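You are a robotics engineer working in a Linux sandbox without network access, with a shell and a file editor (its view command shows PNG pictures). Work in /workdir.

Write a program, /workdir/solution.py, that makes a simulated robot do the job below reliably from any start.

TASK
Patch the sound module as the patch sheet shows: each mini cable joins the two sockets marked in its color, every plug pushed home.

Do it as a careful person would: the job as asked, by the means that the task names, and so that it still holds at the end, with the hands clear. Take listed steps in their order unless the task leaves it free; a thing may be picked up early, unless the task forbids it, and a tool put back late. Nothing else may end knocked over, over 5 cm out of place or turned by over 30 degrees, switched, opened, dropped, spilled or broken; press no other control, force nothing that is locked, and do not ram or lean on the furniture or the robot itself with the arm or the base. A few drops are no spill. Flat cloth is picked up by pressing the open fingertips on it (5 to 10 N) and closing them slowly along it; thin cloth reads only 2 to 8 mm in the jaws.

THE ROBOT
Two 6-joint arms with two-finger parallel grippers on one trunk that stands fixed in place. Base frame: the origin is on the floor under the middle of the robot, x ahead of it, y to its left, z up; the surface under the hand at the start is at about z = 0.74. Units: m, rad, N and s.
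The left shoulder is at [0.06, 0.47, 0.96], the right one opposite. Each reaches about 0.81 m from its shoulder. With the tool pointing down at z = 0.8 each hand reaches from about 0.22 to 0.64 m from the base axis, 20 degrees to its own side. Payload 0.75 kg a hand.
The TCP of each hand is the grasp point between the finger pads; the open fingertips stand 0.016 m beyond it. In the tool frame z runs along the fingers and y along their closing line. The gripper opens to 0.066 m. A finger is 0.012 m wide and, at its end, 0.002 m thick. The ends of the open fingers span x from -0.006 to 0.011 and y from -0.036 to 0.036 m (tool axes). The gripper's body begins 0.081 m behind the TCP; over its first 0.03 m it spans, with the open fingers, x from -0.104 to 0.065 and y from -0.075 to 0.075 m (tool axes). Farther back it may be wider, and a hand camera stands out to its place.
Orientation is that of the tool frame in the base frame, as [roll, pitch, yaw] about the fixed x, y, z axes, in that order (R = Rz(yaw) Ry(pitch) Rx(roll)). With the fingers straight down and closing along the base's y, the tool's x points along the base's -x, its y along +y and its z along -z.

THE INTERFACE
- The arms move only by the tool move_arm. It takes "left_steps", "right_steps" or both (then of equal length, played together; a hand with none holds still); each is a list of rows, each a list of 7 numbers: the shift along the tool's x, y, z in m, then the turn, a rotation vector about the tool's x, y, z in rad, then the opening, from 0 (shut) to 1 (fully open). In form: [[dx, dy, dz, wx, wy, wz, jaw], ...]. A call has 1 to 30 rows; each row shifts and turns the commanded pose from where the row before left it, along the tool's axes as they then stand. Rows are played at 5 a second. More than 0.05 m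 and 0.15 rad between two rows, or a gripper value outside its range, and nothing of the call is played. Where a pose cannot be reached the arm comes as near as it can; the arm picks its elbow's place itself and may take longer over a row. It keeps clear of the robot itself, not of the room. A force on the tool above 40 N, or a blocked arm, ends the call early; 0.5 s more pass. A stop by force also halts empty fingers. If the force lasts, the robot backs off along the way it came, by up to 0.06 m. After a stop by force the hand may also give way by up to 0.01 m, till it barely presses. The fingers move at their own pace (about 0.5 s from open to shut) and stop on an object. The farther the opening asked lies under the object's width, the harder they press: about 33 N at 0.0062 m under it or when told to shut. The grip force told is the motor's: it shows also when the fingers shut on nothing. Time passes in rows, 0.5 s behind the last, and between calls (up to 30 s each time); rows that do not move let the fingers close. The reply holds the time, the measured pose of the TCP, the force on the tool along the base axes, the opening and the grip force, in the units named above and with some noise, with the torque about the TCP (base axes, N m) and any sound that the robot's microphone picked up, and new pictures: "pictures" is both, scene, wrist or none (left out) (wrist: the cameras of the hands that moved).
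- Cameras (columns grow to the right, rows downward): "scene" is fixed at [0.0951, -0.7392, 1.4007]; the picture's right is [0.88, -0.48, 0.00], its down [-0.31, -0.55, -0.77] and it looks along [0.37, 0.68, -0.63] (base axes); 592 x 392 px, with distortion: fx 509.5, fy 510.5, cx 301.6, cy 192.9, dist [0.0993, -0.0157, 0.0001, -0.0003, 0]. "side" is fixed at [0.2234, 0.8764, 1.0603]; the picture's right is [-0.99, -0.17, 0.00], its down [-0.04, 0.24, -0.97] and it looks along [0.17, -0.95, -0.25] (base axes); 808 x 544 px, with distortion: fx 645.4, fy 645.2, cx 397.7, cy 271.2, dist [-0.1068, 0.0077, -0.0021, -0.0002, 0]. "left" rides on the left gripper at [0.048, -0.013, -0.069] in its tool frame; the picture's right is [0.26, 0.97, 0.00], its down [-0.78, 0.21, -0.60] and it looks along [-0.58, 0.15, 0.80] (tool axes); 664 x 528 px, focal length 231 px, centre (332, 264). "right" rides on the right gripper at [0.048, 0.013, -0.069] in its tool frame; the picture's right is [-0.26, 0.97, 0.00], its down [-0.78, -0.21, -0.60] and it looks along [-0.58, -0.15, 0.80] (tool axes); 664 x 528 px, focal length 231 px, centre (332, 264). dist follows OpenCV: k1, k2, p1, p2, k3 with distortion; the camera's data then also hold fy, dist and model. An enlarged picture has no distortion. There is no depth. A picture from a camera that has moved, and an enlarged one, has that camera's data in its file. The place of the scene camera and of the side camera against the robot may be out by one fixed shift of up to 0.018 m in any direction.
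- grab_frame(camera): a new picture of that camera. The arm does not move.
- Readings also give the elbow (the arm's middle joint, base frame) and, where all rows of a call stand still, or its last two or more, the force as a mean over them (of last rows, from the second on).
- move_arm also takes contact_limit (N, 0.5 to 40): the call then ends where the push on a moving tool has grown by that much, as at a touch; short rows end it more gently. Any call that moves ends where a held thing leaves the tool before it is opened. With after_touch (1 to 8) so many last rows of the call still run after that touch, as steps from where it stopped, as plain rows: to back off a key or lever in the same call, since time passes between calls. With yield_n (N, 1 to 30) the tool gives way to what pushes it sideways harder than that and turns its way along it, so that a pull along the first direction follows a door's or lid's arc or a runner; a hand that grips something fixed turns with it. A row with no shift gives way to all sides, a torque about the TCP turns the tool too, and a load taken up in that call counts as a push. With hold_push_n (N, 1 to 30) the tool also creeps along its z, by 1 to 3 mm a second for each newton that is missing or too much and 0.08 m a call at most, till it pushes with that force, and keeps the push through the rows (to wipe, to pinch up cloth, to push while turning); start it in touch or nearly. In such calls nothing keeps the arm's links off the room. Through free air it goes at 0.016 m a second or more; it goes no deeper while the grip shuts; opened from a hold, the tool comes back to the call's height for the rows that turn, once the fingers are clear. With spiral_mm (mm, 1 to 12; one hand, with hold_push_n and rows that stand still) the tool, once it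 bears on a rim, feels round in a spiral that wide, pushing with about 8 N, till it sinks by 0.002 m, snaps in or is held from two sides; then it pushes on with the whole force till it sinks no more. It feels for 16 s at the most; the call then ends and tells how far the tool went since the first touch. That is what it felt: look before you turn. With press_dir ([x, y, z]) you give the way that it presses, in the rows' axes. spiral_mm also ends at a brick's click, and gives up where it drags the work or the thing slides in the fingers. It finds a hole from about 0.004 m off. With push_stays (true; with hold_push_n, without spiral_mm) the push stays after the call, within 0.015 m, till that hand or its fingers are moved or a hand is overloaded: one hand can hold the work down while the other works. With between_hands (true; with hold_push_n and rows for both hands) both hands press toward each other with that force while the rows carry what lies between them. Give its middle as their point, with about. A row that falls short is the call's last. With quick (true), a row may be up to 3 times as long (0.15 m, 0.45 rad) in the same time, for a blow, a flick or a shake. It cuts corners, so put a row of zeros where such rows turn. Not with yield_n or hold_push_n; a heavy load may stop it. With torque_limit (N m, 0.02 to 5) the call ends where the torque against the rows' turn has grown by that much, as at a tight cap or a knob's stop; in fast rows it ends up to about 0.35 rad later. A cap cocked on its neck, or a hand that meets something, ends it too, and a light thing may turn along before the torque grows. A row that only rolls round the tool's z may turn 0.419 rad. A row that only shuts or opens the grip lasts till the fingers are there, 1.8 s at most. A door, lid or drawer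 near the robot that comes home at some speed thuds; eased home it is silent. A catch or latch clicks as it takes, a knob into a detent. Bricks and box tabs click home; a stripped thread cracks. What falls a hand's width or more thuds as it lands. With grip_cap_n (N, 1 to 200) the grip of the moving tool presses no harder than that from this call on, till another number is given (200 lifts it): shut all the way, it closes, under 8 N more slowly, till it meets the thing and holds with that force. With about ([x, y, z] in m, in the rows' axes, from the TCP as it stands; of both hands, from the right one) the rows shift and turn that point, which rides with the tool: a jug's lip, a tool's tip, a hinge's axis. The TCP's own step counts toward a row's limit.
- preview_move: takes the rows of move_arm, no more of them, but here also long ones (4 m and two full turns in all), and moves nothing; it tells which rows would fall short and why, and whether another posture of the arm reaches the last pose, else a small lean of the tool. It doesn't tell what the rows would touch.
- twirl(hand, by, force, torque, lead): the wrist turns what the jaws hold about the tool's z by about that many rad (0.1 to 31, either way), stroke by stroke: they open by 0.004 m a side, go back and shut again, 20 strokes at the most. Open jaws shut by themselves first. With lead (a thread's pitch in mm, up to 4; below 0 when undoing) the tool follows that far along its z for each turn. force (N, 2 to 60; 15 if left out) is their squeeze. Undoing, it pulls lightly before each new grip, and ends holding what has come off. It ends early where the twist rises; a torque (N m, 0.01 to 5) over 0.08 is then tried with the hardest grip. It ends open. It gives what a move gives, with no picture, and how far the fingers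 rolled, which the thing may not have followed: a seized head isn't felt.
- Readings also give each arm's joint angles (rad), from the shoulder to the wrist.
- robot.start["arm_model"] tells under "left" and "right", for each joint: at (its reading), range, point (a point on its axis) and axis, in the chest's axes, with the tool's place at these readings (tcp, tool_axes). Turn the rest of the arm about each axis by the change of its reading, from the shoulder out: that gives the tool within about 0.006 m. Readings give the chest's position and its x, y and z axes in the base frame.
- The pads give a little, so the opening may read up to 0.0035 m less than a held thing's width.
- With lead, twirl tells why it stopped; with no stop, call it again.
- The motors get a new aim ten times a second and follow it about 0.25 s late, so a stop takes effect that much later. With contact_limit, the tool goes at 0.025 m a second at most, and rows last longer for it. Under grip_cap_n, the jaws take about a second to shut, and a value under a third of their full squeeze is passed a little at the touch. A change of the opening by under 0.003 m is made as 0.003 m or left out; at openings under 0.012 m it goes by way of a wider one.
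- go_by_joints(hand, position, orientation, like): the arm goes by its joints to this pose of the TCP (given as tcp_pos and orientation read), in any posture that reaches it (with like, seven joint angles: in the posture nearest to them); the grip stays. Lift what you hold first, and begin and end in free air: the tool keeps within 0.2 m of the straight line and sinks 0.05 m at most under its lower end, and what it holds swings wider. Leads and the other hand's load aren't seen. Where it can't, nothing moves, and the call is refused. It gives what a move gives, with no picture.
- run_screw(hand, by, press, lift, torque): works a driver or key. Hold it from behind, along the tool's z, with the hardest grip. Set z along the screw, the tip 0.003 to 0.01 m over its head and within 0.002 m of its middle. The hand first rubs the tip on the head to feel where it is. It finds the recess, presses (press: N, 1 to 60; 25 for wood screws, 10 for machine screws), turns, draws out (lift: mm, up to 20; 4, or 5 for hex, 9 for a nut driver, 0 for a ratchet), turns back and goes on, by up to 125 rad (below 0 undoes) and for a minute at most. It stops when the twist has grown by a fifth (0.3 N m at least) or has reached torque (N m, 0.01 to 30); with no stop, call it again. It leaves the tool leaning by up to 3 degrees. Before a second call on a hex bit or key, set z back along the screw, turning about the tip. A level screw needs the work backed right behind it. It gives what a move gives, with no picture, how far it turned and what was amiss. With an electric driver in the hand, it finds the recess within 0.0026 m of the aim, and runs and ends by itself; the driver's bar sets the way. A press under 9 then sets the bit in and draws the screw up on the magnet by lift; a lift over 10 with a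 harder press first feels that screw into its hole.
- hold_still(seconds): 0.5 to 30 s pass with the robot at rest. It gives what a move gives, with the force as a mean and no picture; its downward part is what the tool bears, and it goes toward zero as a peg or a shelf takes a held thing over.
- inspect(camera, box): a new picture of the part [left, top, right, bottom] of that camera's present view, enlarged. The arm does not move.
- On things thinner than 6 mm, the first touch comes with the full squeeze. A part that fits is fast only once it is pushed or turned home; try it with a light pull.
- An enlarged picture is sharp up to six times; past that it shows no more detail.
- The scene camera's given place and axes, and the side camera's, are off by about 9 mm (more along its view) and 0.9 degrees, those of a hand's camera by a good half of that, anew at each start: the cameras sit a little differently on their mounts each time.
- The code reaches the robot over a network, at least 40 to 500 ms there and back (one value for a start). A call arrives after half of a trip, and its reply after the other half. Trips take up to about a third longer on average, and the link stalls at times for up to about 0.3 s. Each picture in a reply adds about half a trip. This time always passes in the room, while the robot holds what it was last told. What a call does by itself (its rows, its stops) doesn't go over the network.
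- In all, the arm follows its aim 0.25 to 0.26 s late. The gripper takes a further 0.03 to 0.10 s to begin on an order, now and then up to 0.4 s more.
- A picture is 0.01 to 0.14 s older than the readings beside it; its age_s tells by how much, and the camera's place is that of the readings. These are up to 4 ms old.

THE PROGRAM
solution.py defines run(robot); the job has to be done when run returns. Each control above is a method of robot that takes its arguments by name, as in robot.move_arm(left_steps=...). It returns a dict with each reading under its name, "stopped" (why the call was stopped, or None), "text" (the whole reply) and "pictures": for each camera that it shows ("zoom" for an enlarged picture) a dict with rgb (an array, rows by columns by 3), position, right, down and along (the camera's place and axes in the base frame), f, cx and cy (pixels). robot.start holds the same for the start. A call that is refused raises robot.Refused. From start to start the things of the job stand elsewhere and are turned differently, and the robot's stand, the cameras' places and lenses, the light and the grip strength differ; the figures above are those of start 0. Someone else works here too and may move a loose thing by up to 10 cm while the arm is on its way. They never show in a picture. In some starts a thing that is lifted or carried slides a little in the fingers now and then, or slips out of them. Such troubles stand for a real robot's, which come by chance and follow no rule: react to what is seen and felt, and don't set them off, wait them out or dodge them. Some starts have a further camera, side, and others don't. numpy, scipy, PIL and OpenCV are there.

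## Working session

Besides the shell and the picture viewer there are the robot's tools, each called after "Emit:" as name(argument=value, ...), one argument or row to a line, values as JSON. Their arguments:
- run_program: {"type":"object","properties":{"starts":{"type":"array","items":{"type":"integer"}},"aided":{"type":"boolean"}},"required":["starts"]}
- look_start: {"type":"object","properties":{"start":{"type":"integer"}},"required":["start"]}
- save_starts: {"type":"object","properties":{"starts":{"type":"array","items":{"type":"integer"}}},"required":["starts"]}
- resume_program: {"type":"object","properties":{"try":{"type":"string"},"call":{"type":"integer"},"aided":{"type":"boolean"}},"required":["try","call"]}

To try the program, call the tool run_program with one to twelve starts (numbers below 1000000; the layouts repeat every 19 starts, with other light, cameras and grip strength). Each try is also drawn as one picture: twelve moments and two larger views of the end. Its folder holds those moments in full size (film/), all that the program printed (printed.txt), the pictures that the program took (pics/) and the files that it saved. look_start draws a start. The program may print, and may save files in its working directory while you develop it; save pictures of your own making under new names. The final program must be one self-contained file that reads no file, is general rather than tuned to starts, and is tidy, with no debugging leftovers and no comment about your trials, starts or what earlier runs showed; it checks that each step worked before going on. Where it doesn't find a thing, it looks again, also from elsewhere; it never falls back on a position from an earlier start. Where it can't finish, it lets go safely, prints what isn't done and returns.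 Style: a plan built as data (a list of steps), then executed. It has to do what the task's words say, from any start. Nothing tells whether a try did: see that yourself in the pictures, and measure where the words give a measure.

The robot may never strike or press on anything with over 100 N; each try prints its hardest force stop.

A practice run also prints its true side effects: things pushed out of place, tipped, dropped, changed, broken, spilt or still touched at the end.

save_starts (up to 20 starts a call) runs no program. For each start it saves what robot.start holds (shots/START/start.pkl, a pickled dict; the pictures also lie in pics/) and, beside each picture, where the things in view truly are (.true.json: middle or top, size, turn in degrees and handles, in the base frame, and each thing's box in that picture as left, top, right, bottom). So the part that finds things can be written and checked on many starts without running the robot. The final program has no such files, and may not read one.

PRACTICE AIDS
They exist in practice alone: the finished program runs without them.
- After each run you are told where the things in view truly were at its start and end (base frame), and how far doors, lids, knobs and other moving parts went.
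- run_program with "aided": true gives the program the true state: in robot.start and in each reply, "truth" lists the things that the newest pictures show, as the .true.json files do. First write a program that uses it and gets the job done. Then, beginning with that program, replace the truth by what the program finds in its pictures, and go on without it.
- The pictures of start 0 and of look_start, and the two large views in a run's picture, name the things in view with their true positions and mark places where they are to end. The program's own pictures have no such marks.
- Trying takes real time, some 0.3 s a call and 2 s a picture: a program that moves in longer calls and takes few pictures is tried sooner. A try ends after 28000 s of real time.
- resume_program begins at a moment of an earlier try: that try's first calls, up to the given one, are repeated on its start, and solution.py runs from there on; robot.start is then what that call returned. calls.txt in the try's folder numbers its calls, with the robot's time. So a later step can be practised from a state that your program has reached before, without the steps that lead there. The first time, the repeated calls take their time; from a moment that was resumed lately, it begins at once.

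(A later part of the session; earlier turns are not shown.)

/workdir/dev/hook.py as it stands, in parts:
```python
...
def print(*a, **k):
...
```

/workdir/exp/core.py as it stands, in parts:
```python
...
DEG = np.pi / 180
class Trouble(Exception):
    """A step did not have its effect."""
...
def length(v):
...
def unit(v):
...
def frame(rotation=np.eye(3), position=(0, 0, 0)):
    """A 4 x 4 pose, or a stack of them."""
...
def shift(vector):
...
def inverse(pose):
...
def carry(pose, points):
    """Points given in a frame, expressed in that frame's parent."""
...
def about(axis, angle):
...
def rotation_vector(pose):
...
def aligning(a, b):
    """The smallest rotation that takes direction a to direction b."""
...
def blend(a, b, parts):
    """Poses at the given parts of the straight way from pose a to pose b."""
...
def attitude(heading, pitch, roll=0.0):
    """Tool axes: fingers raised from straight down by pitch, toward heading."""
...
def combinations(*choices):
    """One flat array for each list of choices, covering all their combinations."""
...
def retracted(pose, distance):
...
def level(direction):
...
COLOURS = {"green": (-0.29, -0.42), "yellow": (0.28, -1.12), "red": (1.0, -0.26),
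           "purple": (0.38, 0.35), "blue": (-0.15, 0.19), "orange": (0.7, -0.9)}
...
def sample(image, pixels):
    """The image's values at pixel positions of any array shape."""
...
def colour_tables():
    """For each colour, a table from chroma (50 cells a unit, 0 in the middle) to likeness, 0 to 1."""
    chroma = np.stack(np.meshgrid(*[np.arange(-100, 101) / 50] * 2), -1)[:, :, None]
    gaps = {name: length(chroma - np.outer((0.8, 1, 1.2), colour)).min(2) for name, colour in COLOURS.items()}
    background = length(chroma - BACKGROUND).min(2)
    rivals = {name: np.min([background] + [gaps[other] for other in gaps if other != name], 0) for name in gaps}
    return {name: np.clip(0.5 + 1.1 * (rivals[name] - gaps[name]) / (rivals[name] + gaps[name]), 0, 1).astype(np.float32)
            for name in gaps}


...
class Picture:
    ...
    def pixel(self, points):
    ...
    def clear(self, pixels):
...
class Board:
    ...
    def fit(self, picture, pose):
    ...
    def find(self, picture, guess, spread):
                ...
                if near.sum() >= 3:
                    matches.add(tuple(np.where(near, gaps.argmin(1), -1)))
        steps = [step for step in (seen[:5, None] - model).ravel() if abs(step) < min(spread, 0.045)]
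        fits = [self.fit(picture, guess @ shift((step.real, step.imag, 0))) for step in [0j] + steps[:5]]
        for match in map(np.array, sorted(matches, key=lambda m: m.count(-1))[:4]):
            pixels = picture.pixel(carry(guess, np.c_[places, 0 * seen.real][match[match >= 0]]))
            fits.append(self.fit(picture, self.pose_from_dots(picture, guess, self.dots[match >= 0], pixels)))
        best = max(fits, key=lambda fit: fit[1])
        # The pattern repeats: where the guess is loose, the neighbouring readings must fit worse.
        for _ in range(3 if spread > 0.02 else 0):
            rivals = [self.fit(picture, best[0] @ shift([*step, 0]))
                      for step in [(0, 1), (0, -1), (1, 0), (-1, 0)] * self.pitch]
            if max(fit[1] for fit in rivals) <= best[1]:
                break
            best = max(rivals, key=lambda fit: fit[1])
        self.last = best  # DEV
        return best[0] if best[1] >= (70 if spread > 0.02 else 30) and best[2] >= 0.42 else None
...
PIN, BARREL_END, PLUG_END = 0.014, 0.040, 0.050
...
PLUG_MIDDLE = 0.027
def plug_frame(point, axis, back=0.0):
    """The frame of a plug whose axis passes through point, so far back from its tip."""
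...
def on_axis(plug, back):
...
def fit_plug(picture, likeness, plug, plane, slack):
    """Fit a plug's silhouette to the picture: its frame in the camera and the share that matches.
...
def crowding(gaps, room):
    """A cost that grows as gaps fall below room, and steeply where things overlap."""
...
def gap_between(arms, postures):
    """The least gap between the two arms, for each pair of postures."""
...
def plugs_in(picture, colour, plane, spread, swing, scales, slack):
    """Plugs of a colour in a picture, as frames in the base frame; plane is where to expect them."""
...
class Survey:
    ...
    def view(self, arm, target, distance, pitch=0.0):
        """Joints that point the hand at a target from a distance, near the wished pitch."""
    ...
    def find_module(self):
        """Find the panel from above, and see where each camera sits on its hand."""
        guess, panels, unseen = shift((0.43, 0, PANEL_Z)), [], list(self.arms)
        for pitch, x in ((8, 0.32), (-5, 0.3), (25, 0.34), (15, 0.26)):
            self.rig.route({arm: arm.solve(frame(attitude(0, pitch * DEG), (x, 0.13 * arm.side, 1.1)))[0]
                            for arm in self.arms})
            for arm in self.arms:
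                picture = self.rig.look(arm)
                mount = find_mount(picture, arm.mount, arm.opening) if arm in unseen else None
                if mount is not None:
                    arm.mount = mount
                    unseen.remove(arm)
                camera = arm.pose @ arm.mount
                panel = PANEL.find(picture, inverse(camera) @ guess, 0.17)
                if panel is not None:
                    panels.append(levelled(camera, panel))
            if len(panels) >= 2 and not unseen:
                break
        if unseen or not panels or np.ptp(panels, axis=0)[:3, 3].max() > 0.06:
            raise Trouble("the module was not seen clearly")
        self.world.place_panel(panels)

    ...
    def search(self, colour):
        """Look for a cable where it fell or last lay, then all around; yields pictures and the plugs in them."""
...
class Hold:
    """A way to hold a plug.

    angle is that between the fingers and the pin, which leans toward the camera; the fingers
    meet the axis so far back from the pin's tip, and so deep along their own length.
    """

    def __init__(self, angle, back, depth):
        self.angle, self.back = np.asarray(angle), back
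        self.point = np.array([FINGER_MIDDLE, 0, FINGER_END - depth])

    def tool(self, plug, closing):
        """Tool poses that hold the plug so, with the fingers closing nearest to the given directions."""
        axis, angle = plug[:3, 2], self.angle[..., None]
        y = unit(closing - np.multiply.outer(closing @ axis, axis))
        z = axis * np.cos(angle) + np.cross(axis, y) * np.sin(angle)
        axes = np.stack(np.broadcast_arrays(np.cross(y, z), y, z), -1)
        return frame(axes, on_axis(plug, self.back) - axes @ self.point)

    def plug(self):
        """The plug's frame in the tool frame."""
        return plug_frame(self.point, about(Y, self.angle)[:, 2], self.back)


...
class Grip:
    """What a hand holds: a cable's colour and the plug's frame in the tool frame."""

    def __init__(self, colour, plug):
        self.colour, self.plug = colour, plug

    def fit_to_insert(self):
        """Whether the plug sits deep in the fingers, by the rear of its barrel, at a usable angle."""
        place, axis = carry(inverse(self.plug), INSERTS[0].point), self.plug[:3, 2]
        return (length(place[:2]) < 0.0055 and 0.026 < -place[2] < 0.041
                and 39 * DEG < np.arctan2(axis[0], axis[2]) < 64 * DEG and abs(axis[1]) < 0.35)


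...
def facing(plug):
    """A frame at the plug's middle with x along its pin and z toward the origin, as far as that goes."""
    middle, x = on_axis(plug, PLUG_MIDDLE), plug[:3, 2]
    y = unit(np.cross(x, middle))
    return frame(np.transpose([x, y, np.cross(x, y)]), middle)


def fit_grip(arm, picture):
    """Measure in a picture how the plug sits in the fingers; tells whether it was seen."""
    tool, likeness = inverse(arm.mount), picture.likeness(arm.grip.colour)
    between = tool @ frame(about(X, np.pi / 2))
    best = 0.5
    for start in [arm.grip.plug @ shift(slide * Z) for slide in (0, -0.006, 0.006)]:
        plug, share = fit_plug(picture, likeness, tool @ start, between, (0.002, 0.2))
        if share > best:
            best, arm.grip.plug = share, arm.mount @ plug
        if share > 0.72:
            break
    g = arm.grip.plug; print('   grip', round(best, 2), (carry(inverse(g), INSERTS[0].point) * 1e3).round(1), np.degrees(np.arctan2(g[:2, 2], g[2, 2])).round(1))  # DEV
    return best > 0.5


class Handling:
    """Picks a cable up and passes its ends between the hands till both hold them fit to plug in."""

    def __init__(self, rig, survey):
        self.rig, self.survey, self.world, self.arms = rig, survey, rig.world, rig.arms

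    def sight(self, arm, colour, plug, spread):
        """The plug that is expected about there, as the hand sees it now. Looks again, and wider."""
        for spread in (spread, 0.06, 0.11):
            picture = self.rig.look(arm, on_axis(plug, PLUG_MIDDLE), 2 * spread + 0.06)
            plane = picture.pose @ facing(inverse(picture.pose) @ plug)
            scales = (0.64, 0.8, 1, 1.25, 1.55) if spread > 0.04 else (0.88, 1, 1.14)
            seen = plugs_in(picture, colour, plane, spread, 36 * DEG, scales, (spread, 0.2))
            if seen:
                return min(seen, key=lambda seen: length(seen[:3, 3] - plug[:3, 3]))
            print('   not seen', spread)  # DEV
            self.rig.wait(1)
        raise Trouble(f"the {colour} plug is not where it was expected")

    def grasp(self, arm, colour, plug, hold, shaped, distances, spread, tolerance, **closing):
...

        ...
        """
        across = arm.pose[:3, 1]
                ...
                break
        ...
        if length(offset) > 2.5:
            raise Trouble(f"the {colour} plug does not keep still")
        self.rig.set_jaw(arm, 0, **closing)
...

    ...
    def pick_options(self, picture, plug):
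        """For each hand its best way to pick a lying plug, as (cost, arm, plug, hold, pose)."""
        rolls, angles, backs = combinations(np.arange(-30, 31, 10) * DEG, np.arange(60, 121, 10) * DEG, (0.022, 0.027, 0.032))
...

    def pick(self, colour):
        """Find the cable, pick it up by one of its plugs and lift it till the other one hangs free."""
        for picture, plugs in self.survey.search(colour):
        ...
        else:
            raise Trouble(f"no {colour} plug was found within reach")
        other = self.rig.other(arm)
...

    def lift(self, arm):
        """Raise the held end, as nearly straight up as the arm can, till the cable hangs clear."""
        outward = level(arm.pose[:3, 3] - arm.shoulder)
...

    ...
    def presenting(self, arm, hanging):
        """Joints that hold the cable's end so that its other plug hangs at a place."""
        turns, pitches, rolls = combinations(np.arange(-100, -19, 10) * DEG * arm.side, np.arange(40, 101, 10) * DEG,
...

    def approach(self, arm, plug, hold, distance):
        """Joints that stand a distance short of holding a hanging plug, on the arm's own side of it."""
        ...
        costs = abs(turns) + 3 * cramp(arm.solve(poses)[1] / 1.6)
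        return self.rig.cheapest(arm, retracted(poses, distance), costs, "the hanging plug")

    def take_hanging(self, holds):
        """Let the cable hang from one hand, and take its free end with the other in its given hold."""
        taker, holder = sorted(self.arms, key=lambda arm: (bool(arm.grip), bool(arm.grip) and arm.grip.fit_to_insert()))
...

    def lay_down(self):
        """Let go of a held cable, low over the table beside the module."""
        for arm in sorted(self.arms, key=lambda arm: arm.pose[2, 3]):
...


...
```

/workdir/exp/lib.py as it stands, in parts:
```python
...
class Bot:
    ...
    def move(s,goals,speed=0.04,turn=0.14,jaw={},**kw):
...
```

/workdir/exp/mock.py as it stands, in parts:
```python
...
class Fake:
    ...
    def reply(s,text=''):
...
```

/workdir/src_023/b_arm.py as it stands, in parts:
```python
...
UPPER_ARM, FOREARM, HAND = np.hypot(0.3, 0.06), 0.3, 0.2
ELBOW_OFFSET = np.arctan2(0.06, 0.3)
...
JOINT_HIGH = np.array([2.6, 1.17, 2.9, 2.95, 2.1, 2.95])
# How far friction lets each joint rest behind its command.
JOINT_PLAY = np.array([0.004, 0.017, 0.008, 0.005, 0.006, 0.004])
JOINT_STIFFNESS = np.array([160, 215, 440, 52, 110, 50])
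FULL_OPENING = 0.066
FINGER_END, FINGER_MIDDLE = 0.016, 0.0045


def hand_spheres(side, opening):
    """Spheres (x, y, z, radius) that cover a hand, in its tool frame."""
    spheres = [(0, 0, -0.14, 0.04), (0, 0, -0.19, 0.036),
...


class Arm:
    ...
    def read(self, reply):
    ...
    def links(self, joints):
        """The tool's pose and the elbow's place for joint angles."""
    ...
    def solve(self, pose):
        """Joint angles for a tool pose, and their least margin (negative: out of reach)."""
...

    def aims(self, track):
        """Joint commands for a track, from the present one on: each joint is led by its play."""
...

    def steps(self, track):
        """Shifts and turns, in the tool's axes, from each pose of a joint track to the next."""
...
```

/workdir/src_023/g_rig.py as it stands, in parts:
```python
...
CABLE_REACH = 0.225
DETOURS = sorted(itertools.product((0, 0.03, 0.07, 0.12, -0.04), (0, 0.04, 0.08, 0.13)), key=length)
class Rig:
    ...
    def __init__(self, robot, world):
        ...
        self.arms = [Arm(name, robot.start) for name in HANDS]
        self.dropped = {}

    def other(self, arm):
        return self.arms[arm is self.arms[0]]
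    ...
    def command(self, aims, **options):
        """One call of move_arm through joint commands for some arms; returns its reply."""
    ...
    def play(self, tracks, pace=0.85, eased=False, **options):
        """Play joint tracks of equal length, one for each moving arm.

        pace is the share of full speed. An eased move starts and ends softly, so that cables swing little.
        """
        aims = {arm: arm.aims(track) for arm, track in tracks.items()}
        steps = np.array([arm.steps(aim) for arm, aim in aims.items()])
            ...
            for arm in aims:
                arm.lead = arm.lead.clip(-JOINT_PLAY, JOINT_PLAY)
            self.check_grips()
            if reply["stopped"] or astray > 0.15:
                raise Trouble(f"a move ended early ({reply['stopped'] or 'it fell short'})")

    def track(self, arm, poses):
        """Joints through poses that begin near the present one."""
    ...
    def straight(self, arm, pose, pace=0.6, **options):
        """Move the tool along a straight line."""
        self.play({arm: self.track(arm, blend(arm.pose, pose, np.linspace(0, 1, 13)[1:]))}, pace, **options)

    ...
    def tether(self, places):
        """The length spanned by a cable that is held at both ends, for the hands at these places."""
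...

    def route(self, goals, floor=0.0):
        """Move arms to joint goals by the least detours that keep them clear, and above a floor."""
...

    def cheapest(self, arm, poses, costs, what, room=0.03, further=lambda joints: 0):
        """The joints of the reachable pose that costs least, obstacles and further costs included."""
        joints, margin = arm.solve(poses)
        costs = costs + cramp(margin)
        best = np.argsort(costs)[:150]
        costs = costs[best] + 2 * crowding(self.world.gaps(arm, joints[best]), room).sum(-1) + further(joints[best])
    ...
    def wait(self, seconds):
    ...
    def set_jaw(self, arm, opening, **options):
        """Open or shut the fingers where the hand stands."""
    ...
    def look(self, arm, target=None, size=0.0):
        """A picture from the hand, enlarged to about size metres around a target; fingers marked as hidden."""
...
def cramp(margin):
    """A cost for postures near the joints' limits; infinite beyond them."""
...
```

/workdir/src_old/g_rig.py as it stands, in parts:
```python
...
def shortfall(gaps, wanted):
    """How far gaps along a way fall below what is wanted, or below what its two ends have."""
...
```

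```bash
cd /workdir && python3 - <<'EOF'
def sub(p,old,new,cnt=1):
    s=open(p).read(); assert s.count(old)>=1,(p,old); open(p,'w').write(s.replace(old,new) if cnt==0 else s.replace(old,new,cnt))
# ---- arm
p='src/b_arm.py'
sub(p,'''# How far friction lets each joint rest behind its command.
JOINT_PLAY = np.array([0.004, 0.017, 0.008, 0.005, 0.006, 0.004])
''','''# How far friction lets each joint rest behind its command, and how that grows with each metre of reach.
JOINT_PLAY = np.array([0.003, 0.010, 0.009, 0.004, 0.005, 0.004])
LOAD_PLAY = np.array([0, 0.027, 0, 0, 0, 0])
''')
s=open(p).read(); a=s.index('    def aims(self, track)'); b=s.index('    def steps(self')
s=s[:a]+'''    def play(self, joints):
        reach = UPPER_ARM * np.sin(joints[1] + ELBOW_OFFSET) + FOREARM * np.sin(joints[1] + joints[2])
        return JOINT_PLAY + LOAD_PLAY * reach

    def aims(self, track):
        """Joint commands for a track, from the present one on: each joint is led by its play."""
        aims, lead = [self.joints + self.lead], self.lead
        for before, joints in zip([self.joints, *track], track):
            lead = np.clip(lead + 10 * (joints - before), -self.play(joints), self.play(joints))
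            aims.append(joints + lead)
        return np.array(aims)

    def slopes(self, point):
        """How a point of the tool, given in its frame, moves with each joint: one row a joint."""
        places = self.links(self.joints + 1e-6 * np.eye(7, 6))[0][:, :3] @ (*point, 1)
        return (places[:6] - places[6]) / 1e-6

    def give(self, force):
        """How far the joints give way when the tool exerts a force."""
        return self.slopes((0, 0, 0)) @ force / JOINT_STIFFNESS

'''+s[b:]
open(p,'w').write(s)
# ---- rig
p='src/g_rig.py'
sub(p,"arm.lead = arm.lead.clip(-JOINT_PLAY, JOINT_PLAY)","arm.lead = arm.lead.clip(-arm.play(arm.joints), arm.play(arm.joints))")
sub(p,'''        pace is the share of full speed. An eased move starts and ends softly, so that cables swing little.
''','''        pace is the share of full speed. An eased move starts and ends softly, so that cables swing little.
        With a contact limit, tells whether a touch ended the move.
''')
sub(p,'''            if reply["stopped"] or astray > 0.15:
                raise Trouble(f"a move ended early ({reply['stopped'] or 'it fell short'})")
''','''            if reply["stopped"] and "contact_limit" in options:
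                return True
            if reply["stopped"] or astray > 0.15:
                raise Trouble(f"a move ended early ({reply['stopped'] or 'it fell short'})")
        return False
''')
sub(p,"        self.play({arm: self.track(arm, blend(arm.pose","        return self.play({arm: self.track(arm, blend(arm.pose")
sub(p,'''        self.dropped = {}
''','''        self.dropped = {}
        self.chance, self.whim = np.random.default_rng(0), 0.0  # after trouble, choices vary a little
''')
sub(p,"        costs = costs + cramp(margin)\n","        costs = costs + cramp(margin) + self.whim * self.chance.normal(size=len(margin))\n")
s=open(p).read(); a=s.index('    def route(self'); b=s.index('    def cheapest(')
s=s[:a]+'''    def ways(self, goals, floor):
        """The joint tracks to goals with the least detours that leave room, and their lack of room."""
        way = functools.cache(lambda arm, detour: self.way(arm, goals.get(arm, arm.joints), detour, floor))
        choices = itertools.product(*(DETOURS if arm in goals else DETOURS[:1] for arm in self.arms))
        least, best = np.inf, None
        for detours in sorted(choices, key=lambda detours: length(detours).sum()):
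            tracks, places, lacks = zip(*map(way, self.arms, detours))
            lack = sum(lacks) + shortfall(CABLE_REACH - self.tether(places), 0)
            if lack < least:
                lack += shortfall(gap_between(self.arms, tracks), 0.04)
            if lack < least:
                least, best = lack, tracks
            if least < 0.003:
                break
        return {arm: track[1:] for arm, track in zip(self.arms, best) if arm in goals}, least

    def route(self, goals, floor=0.0):
        """Move arms to joint goals, clear of things and above a floor; together, or else one after the other."""
        tracks, lack = self.ways(goals, floor)
        if lack > 0.015 and len(goals) == 2:
            for first in self.arms:
                postures = [goals[arm] if arm is first else arm.joints for arm in self.arms]
                places = [arm.links(joints)[0][None, :3, 3] for arm, joints in zip(self.arms, postures)]
                early, early_lack = self.ways({first: goals[first]}, floor)
                if early_lack < 0.01 and gap_between(self.arms, postures) > 0.04 and self.tether(places) < CABLE_REACH + 0.02:
                    self.play(early, eased=bool(first.grip))
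                    tracks, lack = self.ways(goals, floor)
                    break
        if lack > 0.035:
            raise Trouble("there is no clear way for the hands")
        self.play(tracks, eased=any(arm.grip for arm in goals))

'''+s[b:]
open(p,'w').write(s)
EOF
cat > src/i_hold.py <<'EOF'


# ------------------------------------------------------------- holding plugs

class Hold:
    """A way to hold a plug.

    angle is that between the fingers and the pin, which leans toward the camera; the fingers
    meet the axis so far back from the pin's tip, and so deep along their own length.
    """

    def __init__(self, angle, back, depth):
        self.angle, self.back = np.asarray(angle), back
        self.point = np.array([FINGER_MIDDLE, 0, FINGER_END - depth])

    def tool(self, plug, closing):
        """Tool poses that hold the plug so, once fingers that close along the given directions have squared it."""
        axis, angle = unit(plug[:3, 2] - (closing @ plug[:3, 2])[..., None] * closing), self.angle[..., None]
        z = axis * np.cos(angle) + np.cross(axis, closing) * np.sin(angle)
        axes = np.stack(np.broadcast_arrays(np.cross(closing, z), closing, z), -1)
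        return frame(axes, on_axis(plug, self.back) - axes @ self.point)

    def plug(self):
        """The plug's frame in the tool frame."""
        return plug_frame(self.point, about(Y, self.angle)[:, 2], self.back)


# Holds for plugging in; the flatter ones reach farther.
INSERTS = [Hold(angle * DEG, 0.033, 0.011) for angle in (48, 52, 56)]
PICK_DEPTH, NARROW, ONE_PLUG = 0.0038, 0.024, (0.006, 0.0115)
HANGING_Z, HANGING_LENGTH = 1.0, 0.28


class Grip:
    """What a hand holds: a cable's colour and the plug's frame in the tool frame."""

    def __init__(self, colour, plug):
        self.colour, self.plug, self.sightings = colour, plug, 0

    def fit_to_insert(self):
        """Whether the plug sits deep in the fingers, by the rear of its barrel, at a usable angle."""
        place, axis = carry(inverse(self.plug), INSERTS[0].point), self.plug[:3, 2]
        return (length(place[:2]) < 0.007 and 0.024 < -place[2] < 0.043
                and 35 * DEG < np.arctan2(axis[0], axis[2]) < 64 * DEG and abs(axis[1]) < 0.35)


def upright(held, point, back, headings):
    """Tool poses, toward the headings, that have a held plug pin down through point, so far back from its tip."""
    axes = aligning(held[:3, 2], -Z)
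    axes = about(Z, headings - np.arctan2(axes[1, 2], axes[0, 2])) @ axes
    return frame(axes, point - axes @ on_axis(held, back))


def facing(plug):
    """A frame at the plug's middle with x along its pin and z toward the origin, as far as that goes."""
    middle, x = on_axis(plug, PLUG_MIDDLE), plug[:3, 2]
    y = unit(np.cross(x, middle))
    return frame(np.transpose([x, y, np.cross(x, y)]), middle)


def fit_grip(arm, picture):
    """Measure in a picture how the plug sits in the fingers; tells whether it was seen."""
    grip, tool, fits = arm.grip, inverse(arm.mount), []
    likeness, between = picture.likeness(grip.colour), tool @ frame(about(X, np.pi / 2))
    for slide in (0, -0.006, 0.006):
        fits.append(fit_plug(picture, likeness, tool @ grip.plug @ shift(slide * Z), between, (0.002, 0.2)))
        if fits[-1][1] > 0.72:
            break
    plug, share = max(fits, key=lambda fit: fit[1])
    g = arm.mount @ plug; print('   grip', round(share, 2), (carry(inverse(g), INSERTS[0].point) * 1e3).round(1), np.degrees(np.arctan2(g[:2, 2], g[2, 2])).round(1))  # DEV
    if share > 0.5:
        # One picture tells directions well and distances poorly: those are averaged.
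        grip.sightings += 1
        old, new = (on_axis(pose, np.array([0, BARREL_END])) for pose in (tool @ grip.plug, plug))
        tip, rear = new + unit(new) * (length(old) - length(new))[:, None] * min(1 - 1 / grip.sightings, 0.65)
        grip.plug = arm.mount @ plug_frame(tip, unit(tip - rear))
    return share > 0.5


class Handling:
    """Picks a cable up and passes its ends between the hands till both hold them fit to plug in."""

    def __init__(self, rig, survey):
        self.rig, self.survey, self.world, self.arms = rig, survey, rig.world, rig.arms

    def sight(self, arm, colour, plug, spread=0.025):
        """The plug that is expected about there, as the hand sees it now. Looks again, and wider."""
        for spread in (spread, 0.06, 0.11):
            picture = self.rig.look(arm, on_axis(plug, PLUG_MIDDLE), 2 * spread + 0.06)
            plane = picture.pose @ facing(inverse(picture.pose) @ plug)
            scales = (0.64, 0.8, 1, 1.25, 1.55) if spread > 0.04 else (0.88, 1, 1.14)
            seen = plugs_in(picture, colour, plane, spread, 36 * DEG, scales, (spread, 0.2))
            gaps = [length(on_axis(near, PLUG_MIDDLE) - plane[:3, 3]) for near in seen]
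            if seen and min(gaps) < 1.3 * spread:
                return seen[np.argmin(gaps)]
            print('   not seen', spread)  # DEV
            self.rig.wait(1)
        raise Trouble(f"the {colour} plug is not where it was expected")

    def home_in(self, arm, colour, plug, hold, tolerance, free):
        """Bring the open fingers round a plug by sight.

        The hand follows the pitch of a plug that hangs free; otherwise it keeps its attitude and stops at a touch.
        """
        touched = False
        for _ in range(9):
            plug = self.sight(arm, colour, plug)
            offset = carry(inverse(arm.pose), on_axis(plug, hold.back)) - hold.point
            pose = hold.tool(plug, arm.pose[:3, 1])
            turn = length(rotation_vector(inverse(arm.pose) @ pose)) if free else 0
            print('   home', (offset * 1e3).round(1), round(turn / DEG, 1), plug[:3, 2].round(2), touched, arm.force)  # DEV
            if touched and offset[2] < 0.009:
                offset[2] = 0
            if length(offset / tolerance) < 1 and turn < 6 * DEG:
                return
            if turn < 4 * DEG:
                pose = arm.pose @ shift(offset)
            if offset[2] > 0.04 or abs(offset[1]) > arm.opening / 2 - 0.005:
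                self.rig.straight(arm, retracted(pose, 0.022), pace=0.45)
                touched = False
            else:
                touched = self.rig.straight(arm, pose, pace=0.45, **({} if free else {"contact_limit": 12}))
        if length(offset / tolerance) > 1.8:
            raise Trouble(f"the {colour} plug does not keep still")

    def shut(self, arm, colour, hold, **options):
        self.rig.set_jaw(arm, 0, **options)
        print('   shut', round(arm.opening, 4), arm.force)  # DEV
        if not ONE_PLUG[0] < arm.opening < ONE_PLUG[1]:
            raise Trouble(f"the {arm.name} hand did not get the {colour} plug alone")
        arm.grip = Grip(colour, hold.plug())

    def see_grip(self, arm):
        picture = self.rig.look(arm, carry(arm.pose, on_axis(arm.grip.plug, 0.022)), 0.06)
        return fit_grip(arm, picture)

    # ---- picking a cable off the table

    def pick_options(self, picture, plug):
        """For each hand its best way to pick a lying plug, as (cost, arm, plug, hold, pose)."""
        rolls, angles, backs = combinations(np.arange(-30, 31, 10) * DEG, np.arange(60, 121, 10) * DEG, (0.021, 0.027, 0.033))
        flat = plug_frame(on_axis(plug, PLUG_MIDDLE), level(plug[:3, 2]), PLUG_MIDDLE)
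        across = np.cross(Z, flat[:3, 2])
        poses = Hold(angles, backs, PICK_DEPTH).tool(flat, about(flat[:3, 2], rolls) @ -across)
        along, aside = combinations(np.linspace(-0.008, 0.008, 13), np.r_[-0.016:-0.007:0.001, 0.0075:0.017:0.001])
        under_fingers = on_axis(plug, backs[:, None] + along) + np.outer(aside, across) - 0.003 * Z
        cables = np.max([picture.likeness(colour) for colour in COLOURS], 0)
        clutter = (sample(cables, picture.pixel(carry(inverse(picture.pose), under_fingers))) > 0.6).mean(1)
        for arm in self.arms:
            joints, margin = arm.solve(poses)
            costs = (6 * rolls ** 2 + 3 * (angles - np.pi / 2) ** 2 + 30 * abs(backs - PLUG_MIDDLE) + 5 * np.tanh(8 * clutter)
                     + crowding(self.world.gaps(arm, joints, NARROW)[:, 1:], 0.025).sum(1)
                     + cramp(np.minimum(margin, arm.solve(retracted(poses, 0.07))[1])) + length(plug[:3, 3] - arm.shoulder)
                     + self.rig.whim * self.rig.chance.normal())
            best = costs.argmin()
            yield costs[best], arm, plug, Hold(angles[best], backs[best], PICK_DEPTH), poses[best]

    def pick(self, colour):
        """Find the cable, pick it up by one of its plugs and lift it till the other one hangs free."""
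        for picture, plugs in self.survey.search(colour):
            options = [option for plug in plugs for option in self.pick_options(picture, plug)]
            cost, arm, plug, hold, pose = min(options, key=lambda option: option[0])
            print('   pick', [round(float(o[0]), 2) for o in options], arm.name, plug[:3, 3].round(3), np.degrees(hold.angle), hold.back)  # DEV
            if cost < 14:
                break
        else:
            raise Trouble(f"no {colour} plug was found within reach")
        other = self.rig.other(arm)
        arm.jaw = NARROW / FULL_OPENING
        self.rig.route({arm: arm.solve(retracted(pose, 0.06))[0], other: other.home})
        self.home_in(arm, colour, plug, hold, (0.004, 0.005, 0.0015), free=False)
        self.rig.set_jaw(arm, 0, grip_cap_n=14)
        if arm.opening > ONE_PLUG[1]:
            self.pass_over_neighbour(arm)
        self.rig.straight(arm, shift(0.01 * Z) @ arm.pose, pace=0.35)
        self.shut(arm, colour, hold, grip_cap_n=200)
        self.rig.straight(arm, shift(0.05 * Z) @ arm.pose, pace=0.35)
        self.lift(arm)

    def pass_over_neighbour(self, arm):
        """Another cable is caught beside the plug: narrow the fingers above it, so that they come down inside it."""
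        low = arm.pose
        print('   neighbour', round(arm.opening, 4))  # DEV
        self.rig.set_jaw(arm, 0.018)
        for _ in range(4):
            if arm.pose[2, 3] < low[2, 3] + 0.0035:
                self.rig.straight(arm, shift(0.0055 * Z) @ low)
        self.rig.set_jaw(arm, 0.0115)
        self.rig.straight(arm, low, contact_limit=12)
        self.rig.set_jaw(arm, 0)

    def lift(self, arm):
        """Raise the held end, as nearly straight up as the arm can, till the cable hangs clear."""
        outward = level(arm.pose[:3, 3] - arm.shoulder)
        pitches, reaches = combinations(np.arange(0, 91, 10) * DEG, np.arange(-0.15, 0.151, 0.03))
        poses = frame(about(np.cross(outward, Z), pitches) @ arm.pose[:3, :3],
                      (*arm.pose[:2, 3], HANGING_Z + 0.26) + np.outer(reaches, outward))
        self.rig.route({arm: self.rig.cheapest(arm, poses, pitches + 15 * abs(reaches), "up")})

    # ---- taking the hanging end

    def presenting(self, arm, hanging):
        """Joints that hold the cable's end so that its other plug hangs at a place."""
        turns, pitches, rolls = combinations(np.arange(-100, -19, 10) * DEG * arm.side, np.arange(40, 101, 10) * DEG,
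                                             np.arange(-165, 166, 15) * DEG)
        axes = attitude(turns, pitches, rolls)
        leaving = axes @ -arm.grip.plug[:3, 2]
        cable_end = hanging + np.outer(HANGING_LENGTH - 0.025 * leaving[:, 2], Z) - 0.025 * leaving * (1, 1, 0)
        poses = frame(axes, cable_end - axes @ on_axis(arm.grip.plug, PLUG_END))
        costs = 4 * (leaving[:, 2] - 0.15).clip(0) + abs(turns + 65 * DEG * arm.side) + abs(pitches - 70 * DEG)
        return self.rig.cheapest(arm, poses, costs, "the middle", further=lambda joints: 0.5 * abs(joints - arm.joints).max(1))

    def letting_hang(self, arm, hanging):
        """Joints that hold the plug pin down at a place: the cable keeps the bend that it is let go with."""
        outward, turns = level(hanging - arm.shoulder), np.arange(-70, 71, 10) * DEG
        poses = upright(arm.grip.plug, hanging, PLUG_MIDDLE, np.arctan2(outward[1], outward[0]) + turns)
        costs = abs(turns) + 3 * cramp(arm.solve(retracted(poses, 0.09))[1])
        return self.rig.cheapest(arm, poses, costs, "the middle", further=lambda joints: 0.3 * abs(joints - arm.joints).max(1))

    def approach(self, arm, plug, hold, above, distance, inertia):
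        """Joints that stand a distance short of holding a plug that hangs from above, with the hand clear of its cable."""
        turns, leans = combinations(np.arange(-70, 71, 10) * DEG, np.arange(-30, 31, 10) * DEG)
        sideways = unit(np.cross(-plug[:3, 2], about(Z, turns) @ level(plug[:3, 3] - arm.shoulder)))
        poses = hold.tool(plug, np.cos(leans)[:, None] * sideways + np.outer(np.sin(leans), plug[:3, 2]))
        body = hand_spheres(arm.side, FULL_OPENING)[:BODY_SPHERES]
        centres = body[:, :3] @ np.swapaxes(poses[:, :3, :3], 1, 2) + poses[:, None, :3, 3]
        gaps = (length(centres[:, :, None] - np.linspace(on_axis(plug, 0.065), above, 20)) - body[:, 3:]).min((1, 2))
        costs = (6 * (1 - gaps / 0.045).clip(0) ** 2 + 4 * leans ** 2 + 0.5 * turns ** 2
                 + 2 * cramp(arm.solve(poses)[1] / 1.3))
        j = self.rig.cheapest(arm, retracted(poses, distance), costs, "the hanging plug", further=lambda joints: inertia * abs(joints - arm.joints).max(1)); k = abs(arm.solve(retracted(poses, distance))[0] - j).sum(1).argmin(); print('   approach', round(turns[k] / DEG), round(leans[k] / DEG), round(gaps[k], 3), j.round(2), plug[:3, 3].round(3), plug[:3, 2].round(2)); return j  # DEV
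        return self.rig.cheapest(arm, retracted(poses, distance), costs, "the hanging plug",
                                 further=lambda joints: inertia * abs(joints - arm.joints).max(1))

    def take_hanging(self, holds):
        """Let the cable hang from one hand, and take its free end with the other in its given hold."""
        taker, holder = sorted(self.arms, key=lambda arm: (bool(arm.grip), bool(arm.grip) and arm.grip.fit_to_insert()))
        colour, hold = holder.grip.colour, holds[taker]
        # Over the module, a cable that slips lands within reach.
        place = np.array([np.clip(self.world.panel[0, 3] - 0.07, 0.31, 0.44), 0.02 * holder.side, HANGING_Z])
        plug, above = plug_frame(place, -Z, PLUG_MIDDLE), place + HANGING_LENGTH * Z
        if taker.grip:
            self.see_grip(taker)
            self.rig.straight(holder, shift(0.04 * Z) @ retracted(holder.pose, 0.03))
            self.rig.route({holder: self.presenting(holder, place), taker: self.letting_hang(taker, place + 0.015 * Z)})
            taker.grip = None
            self.rig.set_jaw(taker, FULL_OPENING)
            self.rig.route({taker: taker.solve(retracted(taker.pose, 0.09))[0]})
        else:
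            self.see_grip(holder)
            taker.jaw = 1.0
            self.rig.route({holder: self.presenting(holder, place), taker: self.approach(taker, plug, hold, above, 0.13, 0)},
                           floor=HANGING_Z + 0.22)
        self.rig.wait(2)
        plug = self.sight(taker, colour, plug, 0.07)
        self.rig.route({taker: self.approach(taker, plug, hold, above, 0.038, 0.4)})
        self.home_in(taker, colour, plug, hold, (0.003, 0.006, 0.003), free=True)
        self.shut(taker, colour, hold)
        if not (self.see_grip(taker) and taker.grip.fit_to_insert()):
            raise Trouble(f"the {colour} plug sits badly in the {taker.name} hand")

    def lay_down(self):
        """Let go of a held cable, low over the table beside the module."""
        for arm in sorted(self.arms, key=lambda arm: arm.pose[2, 3]):
            if arm.grip and not self.rig.other(arm).grip and arm.grip.colour not in self.world.seated.values():
                self.lift(arm)
                place = self.survey.places()[arm.side < 0]
                for distance in (0.3, 0.04):
                    self.rig.route({arm: self.survey.view(arm, place, distance)})
            if arm.grip:
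                self.rig.dropped[arm.grip.colour], arm.grip = arm.pose[:3, 3], None
                self.rig.set_jaw(arm, NARROW)
                self.rig.straight(arm, retracted(arm.pose, 0.06))
EOF
python3 - <<'EOF'
p='/workdir/src/b_arm.py'; s=open(p).read()
s=s.replace('''FINGER_END, FINGER_MIDDLE = 0.016, 0.0045
''','''FINGER_END, FINGER_MIDDLE = 0.016, 0.0045
BODY_SPHERES = 10
''').replace('''"""Spheres (x, y, z, radius) that cover a hand, in its tool frame."""''','''"""Spheres (x, y, z, radius) that cover a hand, in its tool frame: first its body, then its fingers."""''')
open(p,'w').write(s)
EOF
```

```text
(no output)
```

```bash
cd /workdir && ls && wc -l src/*.py && cat src/a_geometry.py src/b_arm.py
```

```text
build.py
dev
exp
pics
runs
shots
solution.py
src
src_023
src_old
start0
v
   95 src/a_geometry.py
  110 src/b_arm.py
   82 src/c_picture.py
  173 src/d_board.py
  136 src/e_plug.py
   59 src/f_world.py
  178 src/g_rig.py
  120 src/h_survey.py
  272 src/i_hold.py
  163 src/j_socket.py
   82 src/k_job.py
    7 src/l_run.py
 1477 total
import collections
import contextlib
import functools
import itertools

import cv2
import numpy as np
from scipy.spatial.transform import Rotation

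HANDS = ("left", "right")
OTHER = {"left": "right", "right": "left"}
SIDE = {"left": 1, "right": -1}
X, Y, Z = np.eye(3)
DEG = np.pi / 180


class Trouble(Exception):
    """A step did not have its effect."""


# ------------------------------------------------------------------ geometry

def length(v):
    return np.linalg.norm(v, axis=-1)


def unit(v):
    return v / np.maximum(length(v), 1e-12)[..., None]


def frame(rotation=np.eye(3), position=(0, 0, 0)):
    """A 4 x 4 pose, or a stack of them."""
    stack = np.broadcast_shapes(np.shape(rotation)[:-2], np.shape(position)[:-1])
    pose = np.zeros(stack + (4, 4))
    pose[..., :3, :3], pose[..., :3, 3], pose[..., 3, 3] = rotation, position, 1
    return pose


def shift(vector):
    return frame(position=vector)


def inverse(pose):
    return np.linalg.inv(pose)


def carry(pose, points):
    """Points given in a frame, expressed in that frame's parent."""
    return np.asarray(points) @ pose[:3, :3].T + pose[:3, 3]


def rotation(vector):
    vector = np.asarray(vector, float)
    matrices = Rotation.from_rotvec(vector.reshape(-1, 3)).as_matrix()
    return matrices.reshape(vector.shape + (3,))


def about(axis, angle):
    return rotation(np.multiply.outer(angle, axis))


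def rotation_vector(pose):
    return Rotation.from_matrix(pose[..., :3, :3]).as_rotvec()


def aligning(a, b):
    """The smallest rotation that takes direction a to direction b."""
    normal = np.cross(a, b) + 1e-9 * X
    return rotation(unit(normal) * np.arctan2(length(normal), np.dot(a, b)))


def blend(a, b, parts):
    """Poses at the given parts of the straight way from pose a to pose b."""
    turn = np.multiply.outer(parts, rotation_vector(inverse(a) @ b))
    way = np.multiply.outer(parts, b[:3, 3] - a[:3, 3])
    return frame(a[:3, :3] @ rotation(turn), a[:3, 3] + way)


def attitude(heading, pitch, roll=0.0):
    """Tool axes: fingers raised from straight down by pitch, toward heading."""
    return about(Z, heading) @ about(Y, np.pi - pitch) @ about(Z, roll)


def combinations(*choices):
    """One flat array for each list of choices, covering all their combinations."""
    return [grid.ravel() for grid in np.meshgrid(*choices, indexing="ij")]


def retracted(pose, distance):
    return pose @ shift(-distance * Z)


def level(direction):
    return unit(direction * (1, 1, 0))


# ---------------------------------------------------------------------- arms

UPPER_ARM, FOREARM, HAND = np.hypot(0.3, 0.06), 0.3, 0.2
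ELBOW_OFFSET = np.arctan2(0.06, 0.3)
# Working ranges: the elbow and the wrist stay bent, away from their singularities.
JOINT_LOW = np.array([-2.6, -1.5, ELBOW_OFFSET + 0.3, -2.95, 0.25, -2.95])
JOINT_HIGH = np.array([2.6, 1.17, 2.9, 2.95, 2.1, 2.95])
# How far friction lets each joint rest behind its command, and how that grows with each metre of reach.
JOINT_PLAY = np.array([0.003, 0.010, 0.009, 0.004, 0.005, 0.004])
LOAD_PLAY = np.array([0, 0.027, 0, 0, 0, 0])
JOINT_STIFFNESS = np.array([160, 215, 440, 52, 110, 50])
FULL_OPENING = 0.066
FINGER_END, FINGER_MIDDLE = 0.016, 0.0045
BODY_SPHERES = 10


def hand_spheres(side, opening):
    """Spheres (x, y, z, radius) that cover a hand, in its tool frame: first its body, then its fingers."""
    spheres = [(0, 0, -0.14, 0.04), (0, 0, -0.19, 0.036),
               (0.054, -0.014 * side, -0.078, 0.016), (0.036, -0.013 * side, -0.092, 0.012),
               (-0.087, 0, -0.116, 0.026), (-0.05, 0, -0.118, 0.022)]
    spheres += [(0, y, -0.103, 0.027) for y in (-0.052, -0.018, 0.018, 0.052)]
    for z, radius in ((0.012, 0.004), (0.002, 0.007), (-0.012, 0.011), (-0.032, 0.017), (-0.058, 0.023)):
        aside = opening / 2 + 0.7 * radius - 0.002
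        spheres += [(FINGER_MIDDLE, sign * aside, z, radius) for sign in (-1, 1)]
    return np.array(spheres)


class Arm:
    """One arm's kinematics and its latest readings."""

    def __init__(self, name, start):
        self.name, self.side = name, SIDE[name]
        self.shoulder = np.array(start["chest position"]) + (0.06, 0.47 * self.side, 0)
        self.lead = np.zeros(6)
        self.jaw = 1.0
        self.grip = None
        self.read(start)
        self.lens = Picture(start["pictures"][name])
        self.mount = inverse(self.pose) @ self.lens.pose
        self.home = self.solve(frame(attitude(-0.5 * self.side, 25 * DEG), (0.3, 0.24 * self.side, 1.1)))[0]

    def read(self, reply):
        turn = Rotation.from_euler("xyz", reply[self.name + "_orientation"])
        self.pose = frame(turn.as_matrix(), reply[self.name + "_tcp_pos"])
        self.joints = self.solve(self.pose)[0]
        self.opening = reply[self.name + "_opening"]
        self.force = np.array(reply[self.name + "_wrist_force"])  # DEV

    def links(self, joints):
        """The tool's pose and the elbow's place for joint angles."""
        q = np.moveaxis(joints, -1, 0)
        waist = about(Z, q[0])
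        upper, fore = waist @ about(Y, q[1] + ELBOW_OFFSET), waist @ about(Y, q[1] + q[2])
        tool = fore @ about(Z, q[3]) @ about(Y, q[4]) @ about(Z, q[5])
        elbow = self.shoulder + UPPER_ARM * upper[..., 2]
        return frame(tool, elbow + FOREARM * fore[..., 2] + HAND * tool[..., 2]), elbow

    def solve(self, pose):
        """Joint angles for a tool pose, and their least margin (negative: out of reach)."""
        wrist = pose[..., :3, 3] - HAND * pose[..., :3, 2] - self.shoulder
        cosine = (length(wrist) ** 2 - UPPER_ARM ** 2 - FOREARM ** 2) / (2 * UPPER_ARM * FOREARM)
        bend = np.arccos(np.clip(cosine, -1, 1))
        waist = np.arctan2(wrist[..., 1], wrist[..., 0])
        lean = (np.arctan2(length(wrist[..., :2]), wrist[..., 2])
                - np.arctan2(FOREARM * np.sin(bend), UPPER_ARM + FOREARM * np.cos(bend)))
        w = about(Y, -lean - bend) @ about(Z, -waist) @ pose[..., :3, :3]
        joints = np.stack([waist, lean - ELBOW_OFFSET, bend + ELBOW_OFFSET,
                           np.arctan2(w[..., 1, 2], w[..., 0, 2]),
                           np.arccos(np.clip(w[..., 2, 2], -1, 1)),
                           np.arctan2(w[..., 2, 1], -w[..., 2, 0])], -1)
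        return joints, np.minimum(joints - JOINT_LOW, JOINT_HIGH - joints).min(-1)

    def spheres(self, joints, opening=None):
        """Centres and radii of spheres that cover the hand and the arm."""
        pose, elbow = self.links(joints)
        hand = hand_spheres(self.side, self.opening if opening is None else opening)
        centres = hand[:, :3] @ np.swapaxes(pose[..., :3, :3], -1, -2) + pose[..., None, :3, 3]
        wrist = pose[..., :3, 3] - HAND * pose[..., :3, 2]
        arm = [wrist + (elbow - wrist) * part for part in (0.2, 0.4, 0.6, 0.8, 1)]
        return np.concatenate([centres, np.stack(arm, -2)], -2), np.r_[hand[:, 3], [0.04] * len(arm)]

    def play(self, joints):
        reach = UPPER_ARM * np.sin(joints[1] + ELBOW_OFFSET) + FOREARM * np.sin(joints[1] + joints[2])
        return JOINT_PLAY + LOAD_PLAY * reach

    def aims(self, track):
        """Joint commands for a track, from the present one on: each joint is led by its play."""
        aims, lead = [self.joints + self.lead], self.lead
        for before, joints in zip([self.joints, *track], track):
            lead = np.clip(lead + 10 * (joints - before), -self.play(joints), self.play(joints))
            aims.append(joints + lead)
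        return np.array(aims)

    def slopes(self, point):
        """How a point of the tool, given in its frame, moves with each joint: one row a joint."""
        places = self.links(self.joints + 1e-6 * np.eye(7, 6))[0][:, :3] @ (*point, 1)
        return (places[:6] - places[6]) / 1e-6

    def give(self, force):
        """How far the joints give way when the tool exerts a force."""
        return self.slopes((0, 0, 0)) @ force / JOINT_STIFFNESS

    def steps(self, track):
        """Shifts and turns, in the tool's axes, from each pose of a joint track to the next."""
        poses = self.links(track)[0]
        steps = inverse(poses[:-1]) @ poses[1:]
        return np.c_[steps[:, :3, 3], rotation_vector(steps)]
```

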